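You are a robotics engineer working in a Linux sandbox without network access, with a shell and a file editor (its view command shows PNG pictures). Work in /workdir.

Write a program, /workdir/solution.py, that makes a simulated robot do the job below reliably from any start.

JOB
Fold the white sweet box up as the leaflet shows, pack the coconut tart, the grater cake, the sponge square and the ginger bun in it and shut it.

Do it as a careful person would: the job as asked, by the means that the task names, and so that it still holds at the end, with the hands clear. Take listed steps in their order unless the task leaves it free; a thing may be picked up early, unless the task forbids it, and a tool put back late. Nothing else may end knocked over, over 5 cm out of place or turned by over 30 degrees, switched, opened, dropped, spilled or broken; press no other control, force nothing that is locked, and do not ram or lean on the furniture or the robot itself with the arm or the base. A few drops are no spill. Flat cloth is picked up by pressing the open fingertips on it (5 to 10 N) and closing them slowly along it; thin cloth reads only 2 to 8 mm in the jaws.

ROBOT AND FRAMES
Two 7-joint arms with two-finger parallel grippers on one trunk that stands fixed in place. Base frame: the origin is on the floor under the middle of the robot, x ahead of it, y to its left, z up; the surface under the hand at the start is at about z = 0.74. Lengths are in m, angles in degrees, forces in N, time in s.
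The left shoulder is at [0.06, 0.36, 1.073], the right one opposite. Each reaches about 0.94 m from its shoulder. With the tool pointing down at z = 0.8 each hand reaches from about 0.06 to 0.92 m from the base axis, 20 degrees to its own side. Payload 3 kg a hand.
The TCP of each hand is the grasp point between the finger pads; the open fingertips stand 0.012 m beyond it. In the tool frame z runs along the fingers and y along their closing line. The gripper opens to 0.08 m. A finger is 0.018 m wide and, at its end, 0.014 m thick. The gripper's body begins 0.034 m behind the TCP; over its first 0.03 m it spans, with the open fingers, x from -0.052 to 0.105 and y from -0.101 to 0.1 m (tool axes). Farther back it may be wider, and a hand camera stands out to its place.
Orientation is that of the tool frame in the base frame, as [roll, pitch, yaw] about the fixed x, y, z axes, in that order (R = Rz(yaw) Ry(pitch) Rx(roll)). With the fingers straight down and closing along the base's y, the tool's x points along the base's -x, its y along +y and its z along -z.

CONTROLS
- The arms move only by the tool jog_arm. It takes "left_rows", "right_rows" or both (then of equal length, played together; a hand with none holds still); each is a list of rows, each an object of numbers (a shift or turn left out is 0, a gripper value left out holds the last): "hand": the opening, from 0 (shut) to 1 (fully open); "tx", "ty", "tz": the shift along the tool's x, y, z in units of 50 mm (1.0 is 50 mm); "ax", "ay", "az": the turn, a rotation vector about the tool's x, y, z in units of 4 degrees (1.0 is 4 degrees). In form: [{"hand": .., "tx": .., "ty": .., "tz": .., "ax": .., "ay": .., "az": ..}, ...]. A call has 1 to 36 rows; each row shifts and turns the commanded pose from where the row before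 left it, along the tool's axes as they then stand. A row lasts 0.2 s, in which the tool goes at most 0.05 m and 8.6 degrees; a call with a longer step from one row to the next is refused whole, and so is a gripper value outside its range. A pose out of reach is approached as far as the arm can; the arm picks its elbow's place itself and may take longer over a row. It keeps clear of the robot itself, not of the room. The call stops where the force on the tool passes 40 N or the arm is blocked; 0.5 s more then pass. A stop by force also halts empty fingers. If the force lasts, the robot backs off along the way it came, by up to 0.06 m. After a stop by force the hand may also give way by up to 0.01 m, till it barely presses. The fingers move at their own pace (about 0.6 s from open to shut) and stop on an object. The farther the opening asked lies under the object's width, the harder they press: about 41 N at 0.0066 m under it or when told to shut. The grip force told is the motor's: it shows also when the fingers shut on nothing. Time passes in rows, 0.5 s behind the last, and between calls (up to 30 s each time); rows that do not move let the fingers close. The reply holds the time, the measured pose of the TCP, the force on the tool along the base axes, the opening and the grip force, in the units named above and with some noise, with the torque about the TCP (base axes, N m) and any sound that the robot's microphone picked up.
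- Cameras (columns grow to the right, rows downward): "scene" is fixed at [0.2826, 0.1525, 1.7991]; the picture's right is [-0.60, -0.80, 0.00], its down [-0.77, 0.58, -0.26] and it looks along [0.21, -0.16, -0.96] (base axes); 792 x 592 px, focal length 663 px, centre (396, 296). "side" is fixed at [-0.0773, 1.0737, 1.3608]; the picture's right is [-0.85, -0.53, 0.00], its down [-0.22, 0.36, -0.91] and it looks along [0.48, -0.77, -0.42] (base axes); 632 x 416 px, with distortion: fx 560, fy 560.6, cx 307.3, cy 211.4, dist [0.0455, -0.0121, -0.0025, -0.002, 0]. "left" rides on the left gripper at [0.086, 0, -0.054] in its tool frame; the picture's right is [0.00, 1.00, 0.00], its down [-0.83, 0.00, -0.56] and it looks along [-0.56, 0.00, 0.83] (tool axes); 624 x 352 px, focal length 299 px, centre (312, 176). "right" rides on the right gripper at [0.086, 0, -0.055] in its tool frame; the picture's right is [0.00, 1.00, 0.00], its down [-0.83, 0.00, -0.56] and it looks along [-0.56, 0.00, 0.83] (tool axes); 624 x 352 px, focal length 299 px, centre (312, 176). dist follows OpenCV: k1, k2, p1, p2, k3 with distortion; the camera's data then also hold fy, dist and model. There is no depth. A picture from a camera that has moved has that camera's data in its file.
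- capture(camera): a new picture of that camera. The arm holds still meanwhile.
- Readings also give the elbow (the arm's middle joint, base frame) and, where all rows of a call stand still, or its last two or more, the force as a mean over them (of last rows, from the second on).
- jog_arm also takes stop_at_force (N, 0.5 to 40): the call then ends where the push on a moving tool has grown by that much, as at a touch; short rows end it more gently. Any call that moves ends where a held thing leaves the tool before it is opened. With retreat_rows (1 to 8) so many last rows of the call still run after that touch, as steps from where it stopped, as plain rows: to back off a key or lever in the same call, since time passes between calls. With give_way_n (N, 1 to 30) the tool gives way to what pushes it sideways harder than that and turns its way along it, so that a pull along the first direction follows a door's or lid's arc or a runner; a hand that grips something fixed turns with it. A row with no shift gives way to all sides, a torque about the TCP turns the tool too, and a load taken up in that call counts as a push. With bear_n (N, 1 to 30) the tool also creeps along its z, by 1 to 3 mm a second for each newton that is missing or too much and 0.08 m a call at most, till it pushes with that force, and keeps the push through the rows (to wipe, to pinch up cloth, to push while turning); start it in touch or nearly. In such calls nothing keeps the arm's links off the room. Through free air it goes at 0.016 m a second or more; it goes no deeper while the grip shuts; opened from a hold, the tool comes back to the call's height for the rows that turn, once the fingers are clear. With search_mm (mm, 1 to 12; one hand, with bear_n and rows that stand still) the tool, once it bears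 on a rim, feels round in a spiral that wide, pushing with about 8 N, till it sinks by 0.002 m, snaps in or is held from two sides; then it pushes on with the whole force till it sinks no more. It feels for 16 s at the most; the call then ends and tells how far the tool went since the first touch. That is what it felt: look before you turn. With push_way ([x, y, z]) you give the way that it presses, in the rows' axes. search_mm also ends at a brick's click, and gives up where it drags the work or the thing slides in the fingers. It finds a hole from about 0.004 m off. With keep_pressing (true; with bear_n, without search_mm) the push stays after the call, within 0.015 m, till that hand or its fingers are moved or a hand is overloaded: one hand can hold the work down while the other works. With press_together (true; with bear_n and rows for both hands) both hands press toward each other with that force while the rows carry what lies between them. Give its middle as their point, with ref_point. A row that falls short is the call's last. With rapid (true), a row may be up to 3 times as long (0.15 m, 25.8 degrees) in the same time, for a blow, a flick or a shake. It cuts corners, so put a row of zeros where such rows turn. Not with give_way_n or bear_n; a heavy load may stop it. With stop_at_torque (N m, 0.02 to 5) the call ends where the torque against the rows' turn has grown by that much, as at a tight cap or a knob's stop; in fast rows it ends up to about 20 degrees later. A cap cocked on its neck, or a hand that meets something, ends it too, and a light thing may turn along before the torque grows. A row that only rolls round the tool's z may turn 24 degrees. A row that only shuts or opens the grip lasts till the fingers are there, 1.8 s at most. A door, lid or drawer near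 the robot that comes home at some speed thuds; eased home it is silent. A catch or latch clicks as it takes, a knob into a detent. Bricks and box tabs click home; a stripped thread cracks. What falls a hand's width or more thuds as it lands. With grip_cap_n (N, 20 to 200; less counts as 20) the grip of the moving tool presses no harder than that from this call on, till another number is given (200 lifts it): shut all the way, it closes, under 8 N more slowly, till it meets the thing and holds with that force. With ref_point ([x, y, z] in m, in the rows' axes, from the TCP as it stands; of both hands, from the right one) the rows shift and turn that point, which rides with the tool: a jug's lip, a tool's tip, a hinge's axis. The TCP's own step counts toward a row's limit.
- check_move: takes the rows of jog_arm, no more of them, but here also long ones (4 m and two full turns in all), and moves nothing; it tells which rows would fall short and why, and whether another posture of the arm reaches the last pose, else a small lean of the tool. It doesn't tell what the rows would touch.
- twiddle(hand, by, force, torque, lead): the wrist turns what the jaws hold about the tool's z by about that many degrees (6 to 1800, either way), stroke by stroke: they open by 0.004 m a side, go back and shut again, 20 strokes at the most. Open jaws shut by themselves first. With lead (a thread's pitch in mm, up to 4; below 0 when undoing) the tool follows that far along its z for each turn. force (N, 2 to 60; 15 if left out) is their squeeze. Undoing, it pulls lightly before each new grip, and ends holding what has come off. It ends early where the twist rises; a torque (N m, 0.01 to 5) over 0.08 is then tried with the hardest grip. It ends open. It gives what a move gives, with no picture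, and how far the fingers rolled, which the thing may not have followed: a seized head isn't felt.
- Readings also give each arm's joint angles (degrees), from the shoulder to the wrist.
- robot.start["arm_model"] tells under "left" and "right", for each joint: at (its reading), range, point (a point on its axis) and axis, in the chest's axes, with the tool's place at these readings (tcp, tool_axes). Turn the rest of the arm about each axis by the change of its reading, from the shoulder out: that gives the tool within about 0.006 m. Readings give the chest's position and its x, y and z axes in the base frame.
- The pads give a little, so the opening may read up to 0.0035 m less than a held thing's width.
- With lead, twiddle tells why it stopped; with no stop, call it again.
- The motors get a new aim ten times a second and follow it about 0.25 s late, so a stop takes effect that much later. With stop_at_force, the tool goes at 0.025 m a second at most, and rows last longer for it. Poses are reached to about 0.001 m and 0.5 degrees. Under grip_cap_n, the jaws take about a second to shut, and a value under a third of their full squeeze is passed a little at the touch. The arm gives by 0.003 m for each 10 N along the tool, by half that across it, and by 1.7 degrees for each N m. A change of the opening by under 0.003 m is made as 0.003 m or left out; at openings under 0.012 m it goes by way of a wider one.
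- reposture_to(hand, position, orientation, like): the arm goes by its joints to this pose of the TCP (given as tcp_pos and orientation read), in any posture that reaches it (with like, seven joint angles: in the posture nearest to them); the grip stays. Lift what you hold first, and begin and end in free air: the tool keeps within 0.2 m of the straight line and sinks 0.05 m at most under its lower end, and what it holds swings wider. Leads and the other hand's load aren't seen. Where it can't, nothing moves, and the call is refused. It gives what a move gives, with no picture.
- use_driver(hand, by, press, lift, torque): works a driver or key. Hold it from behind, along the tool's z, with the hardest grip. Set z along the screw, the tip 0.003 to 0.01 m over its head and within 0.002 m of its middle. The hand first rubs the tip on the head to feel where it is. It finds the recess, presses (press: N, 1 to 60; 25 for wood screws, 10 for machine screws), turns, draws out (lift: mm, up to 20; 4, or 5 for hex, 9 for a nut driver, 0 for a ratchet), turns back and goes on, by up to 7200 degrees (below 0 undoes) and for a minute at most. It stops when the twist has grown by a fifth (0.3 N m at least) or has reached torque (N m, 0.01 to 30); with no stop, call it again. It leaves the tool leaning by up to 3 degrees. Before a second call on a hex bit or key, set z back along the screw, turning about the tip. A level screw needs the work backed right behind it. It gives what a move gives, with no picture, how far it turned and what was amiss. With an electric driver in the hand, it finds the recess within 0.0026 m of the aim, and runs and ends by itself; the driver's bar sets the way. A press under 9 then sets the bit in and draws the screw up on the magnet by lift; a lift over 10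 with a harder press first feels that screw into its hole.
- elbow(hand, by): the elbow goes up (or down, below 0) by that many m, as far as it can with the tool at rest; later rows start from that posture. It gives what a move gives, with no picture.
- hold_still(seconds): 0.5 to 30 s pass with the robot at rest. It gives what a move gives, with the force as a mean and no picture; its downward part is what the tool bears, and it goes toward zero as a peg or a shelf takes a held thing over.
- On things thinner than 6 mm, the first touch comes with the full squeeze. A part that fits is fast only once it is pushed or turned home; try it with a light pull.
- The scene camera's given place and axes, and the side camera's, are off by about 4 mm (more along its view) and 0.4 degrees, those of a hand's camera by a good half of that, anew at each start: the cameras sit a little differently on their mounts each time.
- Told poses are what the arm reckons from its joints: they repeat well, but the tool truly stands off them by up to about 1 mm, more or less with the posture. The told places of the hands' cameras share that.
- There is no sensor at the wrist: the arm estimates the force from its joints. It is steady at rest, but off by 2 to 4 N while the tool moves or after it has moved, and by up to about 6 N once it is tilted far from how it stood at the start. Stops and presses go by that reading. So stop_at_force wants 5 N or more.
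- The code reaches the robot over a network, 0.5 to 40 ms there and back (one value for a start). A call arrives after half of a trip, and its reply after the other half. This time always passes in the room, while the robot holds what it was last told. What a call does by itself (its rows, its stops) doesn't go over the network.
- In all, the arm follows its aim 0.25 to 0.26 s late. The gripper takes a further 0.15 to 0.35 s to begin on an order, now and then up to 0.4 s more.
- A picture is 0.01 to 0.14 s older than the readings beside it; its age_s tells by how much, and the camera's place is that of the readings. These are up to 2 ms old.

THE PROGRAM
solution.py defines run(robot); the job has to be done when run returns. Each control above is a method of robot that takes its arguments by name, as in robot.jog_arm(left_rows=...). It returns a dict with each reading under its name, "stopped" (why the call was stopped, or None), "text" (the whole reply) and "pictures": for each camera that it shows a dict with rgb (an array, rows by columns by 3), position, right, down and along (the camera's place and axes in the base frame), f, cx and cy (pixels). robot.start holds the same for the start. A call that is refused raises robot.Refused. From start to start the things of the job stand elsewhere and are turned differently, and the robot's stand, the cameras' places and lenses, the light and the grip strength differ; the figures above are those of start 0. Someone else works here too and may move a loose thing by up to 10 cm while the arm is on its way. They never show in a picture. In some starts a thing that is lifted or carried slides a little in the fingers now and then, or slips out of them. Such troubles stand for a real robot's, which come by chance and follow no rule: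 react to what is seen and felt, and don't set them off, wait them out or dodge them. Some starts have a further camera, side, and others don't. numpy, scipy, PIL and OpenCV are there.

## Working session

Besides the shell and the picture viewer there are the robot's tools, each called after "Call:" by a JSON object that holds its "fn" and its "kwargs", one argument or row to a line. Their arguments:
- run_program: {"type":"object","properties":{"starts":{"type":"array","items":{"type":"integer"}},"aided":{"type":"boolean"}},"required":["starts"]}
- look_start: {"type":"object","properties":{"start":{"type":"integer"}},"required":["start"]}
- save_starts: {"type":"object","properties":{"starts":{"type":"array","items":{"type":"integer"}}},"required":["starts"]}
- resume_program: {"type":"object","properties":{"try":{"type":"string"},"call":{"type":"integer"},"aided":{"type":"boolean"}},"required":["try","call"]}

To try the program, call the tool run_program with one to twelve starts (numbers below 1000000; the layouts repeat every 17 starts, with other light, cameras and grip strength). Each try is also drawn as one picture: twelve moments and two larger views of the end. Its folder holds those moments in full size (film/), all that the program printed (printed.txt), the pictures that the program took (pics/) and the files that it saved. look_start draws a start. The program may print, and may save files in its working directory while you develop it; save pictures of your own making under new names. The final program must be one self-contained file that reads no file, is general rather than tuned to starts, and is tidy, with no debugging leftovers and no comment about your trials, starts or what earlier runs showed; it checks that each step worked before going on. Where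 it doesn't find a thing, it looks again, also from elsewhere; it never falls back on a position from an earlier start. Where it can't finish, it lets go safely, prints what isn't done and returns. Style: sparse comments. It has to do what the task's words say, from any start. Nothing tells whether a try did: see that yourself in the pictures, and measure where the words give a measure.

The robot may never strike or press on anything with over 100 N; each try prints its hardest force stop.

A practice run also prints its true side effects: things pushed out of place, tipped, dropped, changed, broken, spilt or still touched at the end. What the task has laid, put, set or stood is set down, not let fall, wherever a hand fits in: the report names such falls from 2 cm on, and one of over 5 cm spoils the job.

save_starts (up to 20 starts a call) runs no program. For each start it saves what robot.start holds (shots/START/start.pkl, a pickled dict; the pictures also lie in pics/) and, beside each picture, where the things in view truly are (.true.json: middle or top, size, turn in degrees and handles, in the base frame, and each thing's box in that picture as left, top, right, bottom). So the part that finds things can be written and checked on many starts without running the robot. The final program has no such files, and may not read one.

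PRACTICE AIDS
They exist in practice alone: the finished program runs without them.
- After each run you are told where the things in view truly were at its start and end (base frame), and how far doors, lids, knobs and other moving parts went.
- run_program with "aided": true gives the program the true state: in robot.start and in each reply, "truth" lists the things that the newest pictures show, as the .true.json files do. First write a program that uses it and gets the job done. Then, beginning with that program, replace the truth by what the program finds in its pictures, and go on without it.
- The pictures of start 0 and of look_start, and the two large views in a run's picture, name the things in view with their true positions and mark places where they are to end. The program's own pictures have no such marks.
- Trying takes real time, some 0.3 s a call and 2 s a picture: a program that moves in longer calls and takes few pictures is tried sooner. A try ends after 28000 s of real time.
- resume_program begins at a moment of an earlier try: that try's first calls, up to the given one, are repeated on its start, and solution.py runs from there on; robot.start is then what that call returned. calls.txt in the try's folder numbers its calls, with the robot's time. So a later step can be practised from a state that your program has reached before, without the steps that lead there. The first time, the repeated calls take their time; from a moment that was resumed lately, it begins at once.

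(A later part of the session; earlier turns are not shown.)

View /tmp/m.png

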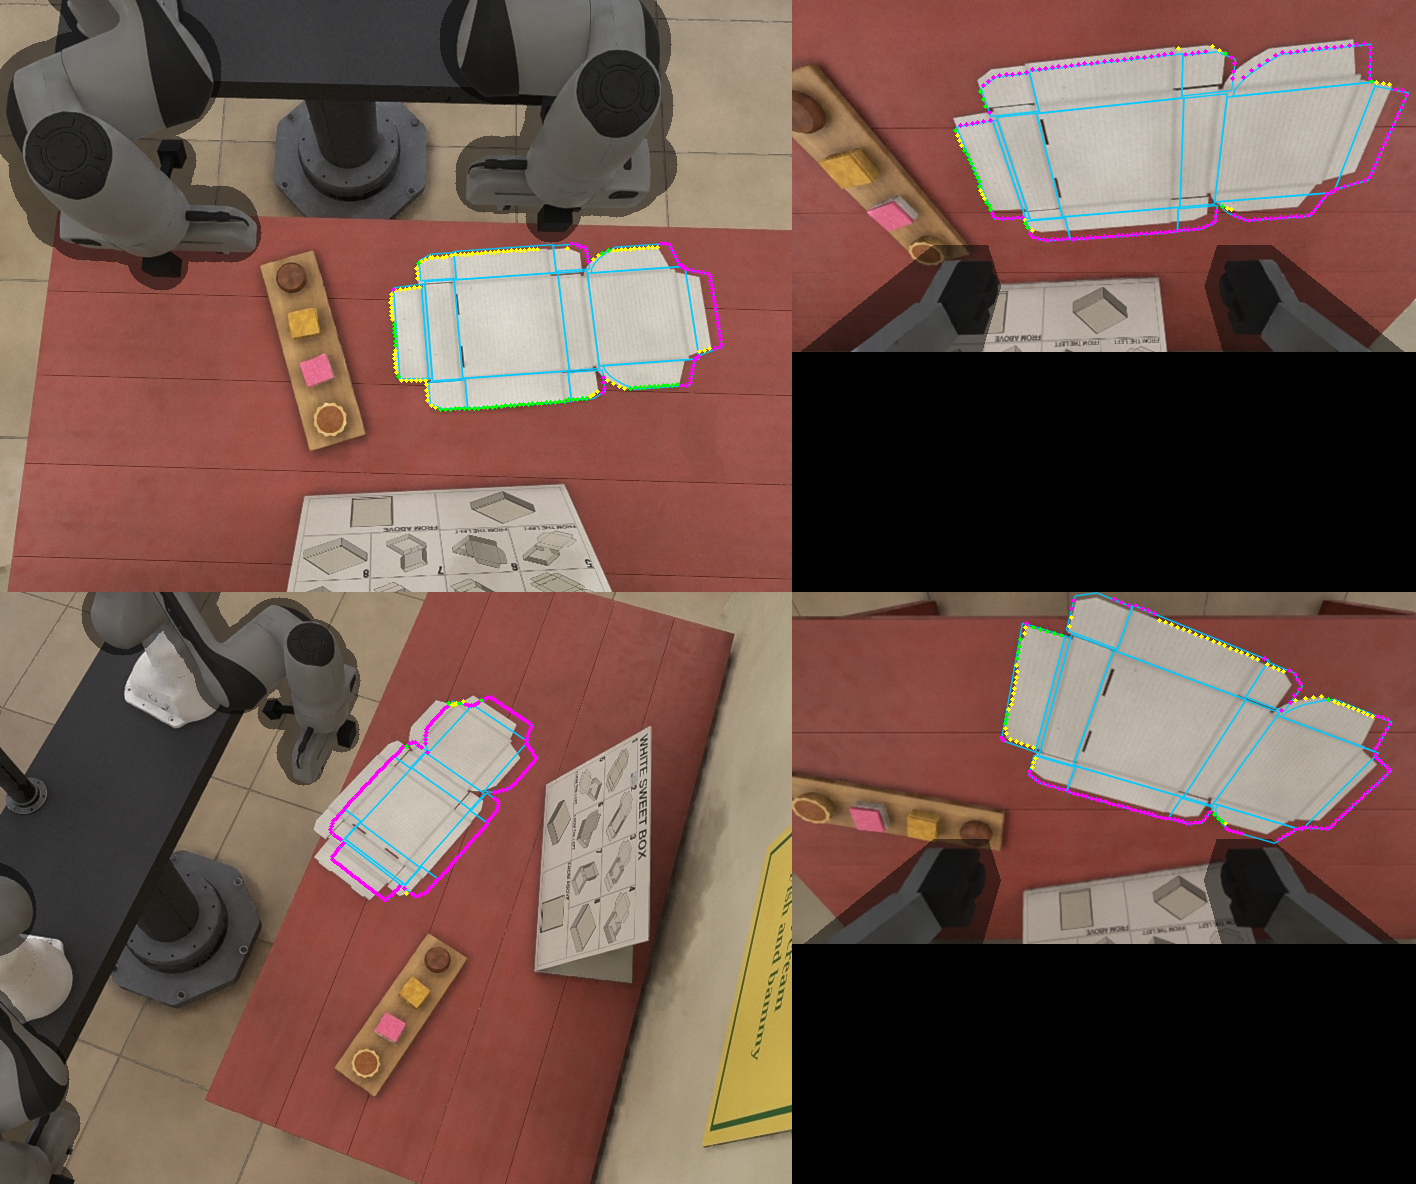

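```bash
cd /workdir; ls; ls src dev; cat src/a_core.py
```

```text
dev
lg.sh
mk.sh
pics
runs
shots
solution.py
src
start0
dev:
box.py
clear.py
col.py
core.py
crop.py
dbg.py
geo.py
kin.py
lay.py
lay2.py
lib1.py
lib2.py
maps.py
mont.py
off.py
old
rect.py
starts.py
steps.py
t20.py
t21.py
t22.py
t23.py
t24.py
t25.py
t26.py
t27.py
t28.py
t29.py
t30.py
t31.py
t32.py
t33.py
t34.py
t35.py
t36.py
t37.py
t38.py
t39.py
t40.py
t41.py
t42.py
t43.py
t44.py
t45.py
t46.py
t47.py
t48.py
t49.py
t50.py
t51.py
t52.py
t53.py
t54.py
t55.py
t56.py

src:
a_core.py
b_box.py
c_sight.py
off.py
world.pkl
"""Fold the sweet box, pack the four sweets and shut it.

Lengths are in mm, angles in degrees. Poses are (point, axes) pairs in the work frame: its origin is
on the table under the middle of the box's base, u runs across the blank, v toward the lid.
"""
import cv2
import numpy as np
from scipy.spatial.transform import Rotation

HANDS = ('left', 'right')
OTHER = {'left': 'right', 'right': 'left'}


class Trouble(Exception):
    """A step did not go as planned."""


def V(*a):
    return np.array(a, float)


def sind(a):
    return np.sin(np.radians(a))


def cosd(a):
    return np.cos(np.radians(a))


def spin(axis, a):
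    """The turn about a unit axis, by one angle or by each of many."""
    K, a = np.cross(np.eye(3), axis), np.asarray(a, float)[..., None, None]
    return np.eye(3) + sind(a) * K + (1 - cosd(a)) * (K @ K)


def Rx(a):
    return spin((1, 0, 0), a)


def Ry(a):
    return spin((0, 1, 0), a)


def Rz(a):
    return spin((0, 0, 1), a)


def span(a, b, step):
    """Even steps from a to b, without a."""
    return np.linspace(a, b, int(np.ceil(abs(b - a) / step)) + 1)[1:]


def tool(yaw, lean=0.0, roll=0.0):
    """Fingers down, closing along yaw + 90; the hand leans toward yaw, then rolls about the fingers."""
    return Rz(yaw) @ Ry(lean) @ np.diag([-1.0, 1.0, -1.0]) @ Rz(roll)


def at(point, offset, R):
    """The pose that puts the tool's point `offset` on `point`."""
    return V(*point) - R @ V(*offset), R


def moved(pose, du=0.0, dv=0.0, dz=0.0):
    return pose[0] + V(du, dv, dz), pose[1]


def about(pose, point, R):
    return V(*point) + R @ (pose[0] - V(*point)), R @ pose[1]


def between(a, b, n):
    turn = Rotation.from_matrix(a[1].T @ b[1]).as_rotvec()
    return [(a[0] + (b[0] - a[0]) * t, a[1] @ Rotation.from_rotvec(turn * t).as_matrix())
            for t in np.arange(1, n + 1) / n]


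def pieces(a, b, step, turn):
    angle = np.degrees(Rotation.from_matrix(a[1].T @ b[1]).magnitude())
    return max(1, int(np.ceil(max(np.linalg.norm(b[0] - a[0]) / step, angle / turn) - 1e-6)))


# ---------------------------------------------------------------- arm model (the left arm mirrors the right)

LINKS = [(0, 0, 0), (0, 0, -90), (0, 316, 90), (82.5, 0, 90), (-82.5, 384, -90), (0, 0, 90), (88, 0, 90)]
SIGN = V(1, 1, 1, -1, 1, -1, 1)
ZERO = V(0, 0, 0, 0, 0, 180, 45)
LOW = V(-164, -99, -164, 6, -164, -33, -209)
HIGH = V(164, 99, 164, 174, 164, 179, 119)
SHOULDER = V(60, -360, 1073)
MIRROR = {'left': V(1, -1, 1), 'right': V(1, 1, 1)}
FLANGE = np.block([[Rz(135), V(0, 0, 207)[:, None]], [V(0, 0, 0, 1)]])
PARK = V(-35, -5, 0, 125, 0, 55, -35)
CAPSULES = [(1, (0, 0, -70), (0, 0, 70), 62), (1, (0, 0, 0), (0, -190, 0), 60), (2, (0, 0, -120), (0, 0, -70), 58),
            (2, (0, 0, -70), (82, 55, 0), 56), (3, (0, 0, -58), (0, 0, 58), 56), (3, (0, 0, 55), (-82, 75, 0), 56),
            (4, (0, 0, -300), (0, 0, -220), 57), (4, (0, 15, -215), (0, 55, -150), 50),
            (4, (0, 70, -150), (0, 90, -20), 34), (4, (0, 45, 0), (0, 82, 0), 50), (5, (0, 0, -10), (0, 0, 15), 50),
            (5, (20, 0, 10), (88, 0, 5), 48), (5, (88, -25, 0), (88, 45, 0), 47), (6, (0, 0, 50), (0, 0, 75), 46),
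            (6, (30, 30, 82), (58, 58, 82), 27), (7, (0, -75, -95), (0, 75, -95), 32),
            (7, (0, -78, -58), (0, 78, -58), 26), (7, (88, 0, -55), (30, 0, -88), 20),
            (7, (-38, 0, -58), (-38, 0, -75), 22), (7, (0, -40, -3), (0, 40, -3), 15)]
BALLS = np.array([(link, *(V(*a) + (V(*b) - a) * t), 1, r) for link, a, b, r in CAPSULES
                  for t in np.linspace(0, 1, int(np.linalg.norm(V(*b) - a) / (0.8 * r)) + 2)])
BALL_LINK, BALL_R = BALLS[:, 0].astype(int), BALLS[:, 5]


def frames(q):
    t = np.radians(q * SIGN + ZERO)
    T = np.eye(4)
    T[:3, 3] = SHOULDER
    out = []
    for i, (a, d, twist) in enumerate(LINKS):
        c, s, ca, sa = np.cos(t[..., i]), np.sin(t[..., i]), cosd(twist), sind(twist)
        o = 0 * c
        A = np.stack([c, -s, o, o + a, s * ca, c * ca, o - sa, o - d * sa,
                      s * sa, c * sa, o + ca, o + d * ca, o, o, o, o + 1], -1)
        T = T @ A.reshape(*c.shape, 4, 4)
        out.append(T)
    return np.stack(out + [T @ FLANGE], -3)


def mirrored(hand, pose):
    m = MIRROR[hand]
    return pose[0] * m, pose[1] * np.outer(m, m)


def tool_pose(hand, q):
    T = frames(q)[7]
    return mirrored(hand, (T[:3, 3], T[:3, :3]))


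def follow(hand, q, pose, rounds):
    """Least joint change from each posture in q to the pose, and how far each ends from it."""
    p, R = mirrored(hand, pose)
    for _ in range(rounds):
        F = frames(q)
        axes, tcp = F[:, :7, :3, 2] * SIGN[:, None], F[:, 7:, :3, 3]
        miss = np.hstack([(p - tcp[:, 0]) / 200,
                          Rotation.from_matrix(R @ F[:, 7, :3, :3].transpose(0, 2, 1)).as_rotvec()])
        J = np.concatenate([np.cross(axes, tcp - F[:, :7, :3, 3]) / 200, axes], 2)
        dq = (J @ np.linalg.solve(J.transpose(0, 2, 1) @ J + 1e-4 * np.eye(6), miss[..., None]))[..., 0]
        dq *= np.minimum(1, 0.4 / (np.abs(dq).max(1, keepdims=True) + 1e-9))
        q = np.clip(q + np.degrees(dq), LOW, HIGH)
    return q, 200 * np.linalg.norm(miss, axis=1)


def balls(hand, q):
    F = frames(np.asarray(q, float))[..., BALL_LINK, :3, :]
    return np.einsum('...ij,...j->...i', F, BALLS[:, 1:5]) * MIRROR[hand]


def arm_gap(A, B):
    """Least distance between two arms, each given by its balls."""
    d = (A * A).sum(-1)[..., :, None] + (B * B).sum(-1)[..., None, :] - 2 * A @ np.swapaxes(B, -1, -2)
    return (np.sqrt(np.maximum(d, 0)) - BALL_R[:, None] - BALL_R).min((-1, -2))


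def block_gap(P, blocks):
    """Distance from each point to the nearest of some blocks (centre, axes, half sizes)."""
    gap = np.full(P.shape[:-1], 1e3)
    for centre, axes, half in blocks:
        d = np.abs((P - centre) @ axes) - half
        gap = np.minimum(gap, np.linalg.norm(np.maximum(d, 0), axis=-1) + np.minimum(d.max(-1), 0))
    return gap


def solid_gap(P, blocks):
    """Least distance from an arm to some blocks and to the robot's columns."""
    foot = np.stack([P[..., 0] - SHOULDER[0], np.abs(P[..., 1]) + SHOULDER[1],
                     np.maximum(P[..., 2] - SHOULDER[2], 0)], -1)
    column = np.where(BALL_LINK >= 4, np.linalg.norm(foot, axis=-1) - 85, 1e3)
    return (np.minimum(column, block_gap(P, blocks)) - BALL_R).min(-1)


class Plan:
    """One way for a hand to go through a list of poses; room is the least margin on the way."""

    def __init__(self, hand, key, poses, path, body, room, cost):
        self.hand, self.key, self.poses, self.path, self.body = hand, key, poses, path, body
        self.room, self.cost = room, cost


class Arms:
    """Moves the two arms in the work frame."""

    def __init__(self, robot):
        self.robot, self.last = robot, robot.start
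        self.table, self.spot = 740.0, V(0, 0, 0)
        self.things = {}
        self.aim = {h: self.measured(h) for h in HANDS}

    @property
    def origin(self):
        return V(*self.spot[:2], self.table)

    @property
    def axes(self):
        return Rz(self.spot[2])

    def blocks(self, but=()):
        """What stands on the table."""
        return [block for name, block in self.things.items() if name not in but]

    def measured(self, hand):
        axes = Rotation.from_euler('xyz', self.last[hand + '_orientation'], degrees=True).as_matrix()
        return 1000 * V(*self.last[hand + '_tcp_pos']), axes

    def joints(self, hand):
        return V(*self.last[hand + '_joint angles'])

    def width(self, hand):
        return 1000 * self.last[hand + '_width']

    def force(self, hand):
        return self.axes.T @ V(*self.last[hand + '_ft_force'])

    def world(self, pose):
        return self.origin + self.axes @ pose[0], self.axes @ pose[1]

    def local(self, pose):
        return self.axes.T @ (pose[0] - self.origin), self.axes.T @ pose[1]

    def pose(self, hand):
        return self.local(self.aim[hand])

    def lag(self, hand):
        """How far the tool is pushed off its aim."""
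        return self.axes.T @ (self.measured(hand)[0] - self.aim[hand][0])

    def call(self, name, **arguments):
        try:
            reply = getattr(self.robot, name)(**arguments)
        except self.robot.Refused as refusal:
            raise Trouble(f'{name} was refused: {refusal}') from None
        if 'left_tcp_pos' in reply:
            self.last = reply
        return reply

    def wait(self, seconds):
        self.call('hold_still', seconds=seconds)

    def move(self, ways, step=40, turn=7, widths=None, **options):
        """Take each hand through its list of poses, in straight pieces."""
        ways = {h: [self.aim[h]] + [self.world(p) for p in way] for h, way in ways.items()}
        path = []
        for i in range(1, max(map(len, ways.values()))):
            legs = [(way[min(i - 1, len(way) - 1)], way[min(i, len(way) - 1)]) for way in ways.values()]
            n = max(pieces(*leg, step, turn) for leg in legs)
            path += [dict(zip(ways, poses)) for poses in zip(*[between(*leg, n) for leg in legs])]
        for _ in range(3):
            fault = None
            while path and not fault:
                fault = self.jog(path[:36], widths or {}, options)
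                path = path if fault else path[36:]
            if not fault or 'left the tool' not in fault:
                break
            path = self.remainder(path)
        if fault and 'stop_at_force' not in options:
            raise Trouble(fault)
        return fault

    def remainder(self, path):
        """What is left of a path from where the hands have stopped."""
        left = [sum(pieces(self.aim[h], pose, 0.1, 0.1) for h, pose in poses.items()) for poses in path[:36]]
        return path[min(int(np.argmin(left)) + 1, len(path) - 1):]

    def jog(self, path, widths, options):
        rows = {h + '_rows': [] for h in path[0]}
        for poses in path:
            for h, (p, R) in poses.items():
                p0, R0 = self.aim[h]
                row = np.r_[R0.T @ (p - p0) / 50, Rotation.from_matrix(R0.T @ R).as_rotvec(degrees=True) / 4]
                row = dict(zip(('tx', 'ty', 'tz', 'ax', 'ay', 'az'), map(float, row)))
                rows[h + '_rows'].append({**row, 'hand': float(widths[h]) / 80} if h in widths else row)
                self.aim[h] = p, R
        try:
            reply = self.call('jog_arm', **rows, **options)
            fault = reply['stopped'] or ('out of reach' in reply['text'] and 'a pose was out of reach')
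        except Trouble as trouble:
            fault = str(trouble)
        if fault:
            self.aim.update({h: self.measured(h) for h in path[0]})
        return fault

    def go(self, hand, *poses, width=None, **options):
        return self.move({hand: poses}, widths=None if width is None else {hand: width}, **options)

    def shift(self, hand, du=0.0, dv=0.0, dz=0.0, **options):
        return self.go(hand, moved(self.pose(hand), du, dv, dz), **options)

    def grip(self, hand, width, **options):
        return self.go(hand, self.pose(hand), width=width, **options)

    def plans(self, hand, variants, near=()):
        """All workable postures for each variant, a list of poses under some key; earlier ones are preferred."""
        found, blocks = [], self.blocks(but=('tray', 'lid', *near))
        for rank, (key, poses) in enumerate(variants.items()):
            way = [self.world(p) for p in poses]
            x, y, _ = way[0][0] * MIRROR[hand] - SHOULDER
            seeds = [(np.degrees(np.arctan2(y, x)) - 0.7 * swivel, 35, swivel, 100, 0, 50, roll)
                     for swivel in (-75, -50, -25, 0, 25, 50, 75) for roll in (-160, -45, 70)]
            q, miss = follow(hand, np.vstack([seeds, self.joints(hand)]), way[0], 22)
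            q = q[miss < 1]
            q = q[np.unique(np.round(q / 8), axis=0, return_index=True)[1]]
            if not len(q):
                continue
            path, worst = [q], np.zeros(len(q))
            for a, b in zip(way, way[1:]):
                for pose in between(a, b, pieces(a, b, 70, 20)):
                    q, miss = follow(hand, q, pose, 4)
                    path.append(q)
                    worst = np.maximum(worst, miss)
            path = np.stack(path, 1)
            body = balls(hand, path)
            slack = np.minimum(np.minimum(path - LOW, HIGH - path).min(-1), path[..., 3] - 28)
            low = (body[..., 2] - BALL_R)[..., BALL_LINK < 7].min(-1) - self.table - 50
            room = np.minimum.reduce([4 * (slack - 2), low, 2 * solid_gap(body, blocks)]).min(1)
            change = np.abs(path[:, 0] - self.joints(hand)) @ V(1, 1, 1, 1, 1, 1, 0.4)
            cost = 2 * rank + 0.03 * change + 0.04 * np.abs(path[:, 0, [2, 4]]).sum(1)
            found += [Plan(hand, key, poses, *f) for f, w in zip(zip(path, body, room, cost), worst) if w < 1]
        return sorted((p for p in found if p.room > 0), key=lambda p: -self.merit(p.room, p.cost))

    @staticmethod
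    def merit(room, cost):
        return min(room, 40) - cost

    def choose(self, variants, hands=HANDS, busy=False, near=()):
        """The best plan for a job of one hand; with busy, the other hand has to stay where it is."""
        found = []
        for hand in hands:
            there = balls(OTHER[hand], self.joints(OTHER[hand]) if busy else PARK)
            for plan in self.plans(hand, variants, near):
                plan.room = min(plan.room, arm_gap(plan.body, there).min() - 10)
                found += [plan] * int(plan.room > 0)
        if not found:
            raise Trouble('no posture reaches the work')
        return max(found, key=lambda p: self.merit(p.room, p.cost))

    def choose_pair(self, hand, own, *others, together=False):
        """The best plans for one hand that holds the work and for each job of the other hand meanwhile."""
        holds = self.plans(hand, own)
        jobs = [self.plans(OTHER[hand], variants) for variants in others if holds]
        best, top = None, -np.inf
        for hold in holds:
            if self.merit(hold.room, hold.cost) <= top:
                break
            works = [self.partner(hold, plans, together) for plans in jobs]
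            room = min([hold.room] + [room for room, _ in works])
            merit = self.merit(room, hold.cost + np.mean([work.cost for _, work in works])) if room > 0 else -np.inf
            if merit > top:
                best, top = (room, [hold] + [work for _, work in works]), merit
        if best is None:
            raise Trouble('no two postures reach the work together')
        for plan in best[1]:
            plan.room = best[0]
        return best[1]

    def partner(self, hold, plans, together):
        """Which of the plans goes best with the other hand's, and the room that they leave."""
        def moments(plan):
            return plan.body[np.linspace(0, len(plan.body) - 1, 5).round().astype(int)]

        best, top = (0, None), -np.inf
        for plan in plans:
            if self.merit(plan.room, plan.cost) <= top:
                break
            gap = arm_gap(moments(plan), moments(hold)) if together else arm_gap(plan.body, hold.body[-1])
            room = min(plan.room, gap.min() - 10)
            if room > 0 and self.merit(room, plan.cost) > top:
                best, top = (room, plan), self.merit(room, plan.cost)
        return best

    def route(self, hand, goal):
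        """Postures to pass on the way to goal, and the least clearance."""
        start, other = self.joints(hand), balls(OTHER[hand], self.joints(OTHER[hand]))
        t = np.linspace(0, 1, 13)[:, None]

        def offset(q, dy, dz):
            p, R = tool_pose(hand, q)
            return follow(hand, q[None], (p + V(0, -dy, dz) * MIRROR[hand], R), 8)[0][0]

        def clearance(way):
            P = balls(hand, np.vstack([a + (b - a) * t for a, b in zip(way, way[1:])]))
            gaps = arm_gap(P, other) - 10, solid_gap(P, self.blocks())
            return min(g.min() + max(0, 25 - min(g[0], g[-1])) for g in gaps)

        ways = [[], [offset((start + goal) / 2, 0, 100)], [offset(start, 0, 120), offset(goal, 0, 120)],
                [offset(start, 150, 30), offset(goal, 150, 30)], [PARK],
                [offset(start, 0, 150), PARK, offset(goal, 0, 150)], [offset(start, 150, 80), PARK, offset(goal, 150, 80)]]
        rated = [(way + [goal], clearance([start] + way + [goal])) for way in ways]
        return max(rated, key=lambda r: min(r[1], 20) - len(r[0]))

    def travel(self, hand, goal, pose=None):
        """Go through free air to a posture, and to the pose that goes with it."""
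        way, clearance = self.route(hand, goal)
        if clearance < 0:
            raise Trouble('no clear way for the arm')
        for q in way:
            start = self.joints(hand)
            n = int(np.abs((q - start) * V(1, 1, 1, 1, 1, 1, 0.3)).max() // 70) + 1
            for k in range(1, n + 1):
                like = start + (q - start) * k / n
                p, R = self.world(pose) if pose and q is goal and k == n else tool_pose(hand, like)
                try:
                    reply = self.call('reposture_to', hand=hand, position=(p / 1000).tolist(), like=like.tolist(),
                                      orientation=Rotation.from_matrix(R).as_euler('xyz', degrees=True).tolist())
                finally:
                    self.aim[hand] = self.measured(hand)
                if reply['stopped']:
                    raise Trouble(reply['stopped'])
                self.aim[hand] = p, R

    def park(self, hand):
        if np.abs(self.joints(hand) - PARK).max() > 5:
            self.travel(hand, PARK)

    def start(self, plan, busy=False):
        """Bring the hand to the plan's first pose, with the other hand out of its way unless that is busy."""
        other = OTHER[plan.hand]
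        if not busy and (arm_gap(plan.body, balls(other, self.joints(other))).min() < 60
                         or self.route(plan.hand, plan.path[0])[1] < 20):
            self.park(other)
        self.travel(plan.hand, plan.path[0], plan.poses[0])
        return plan.hand
```

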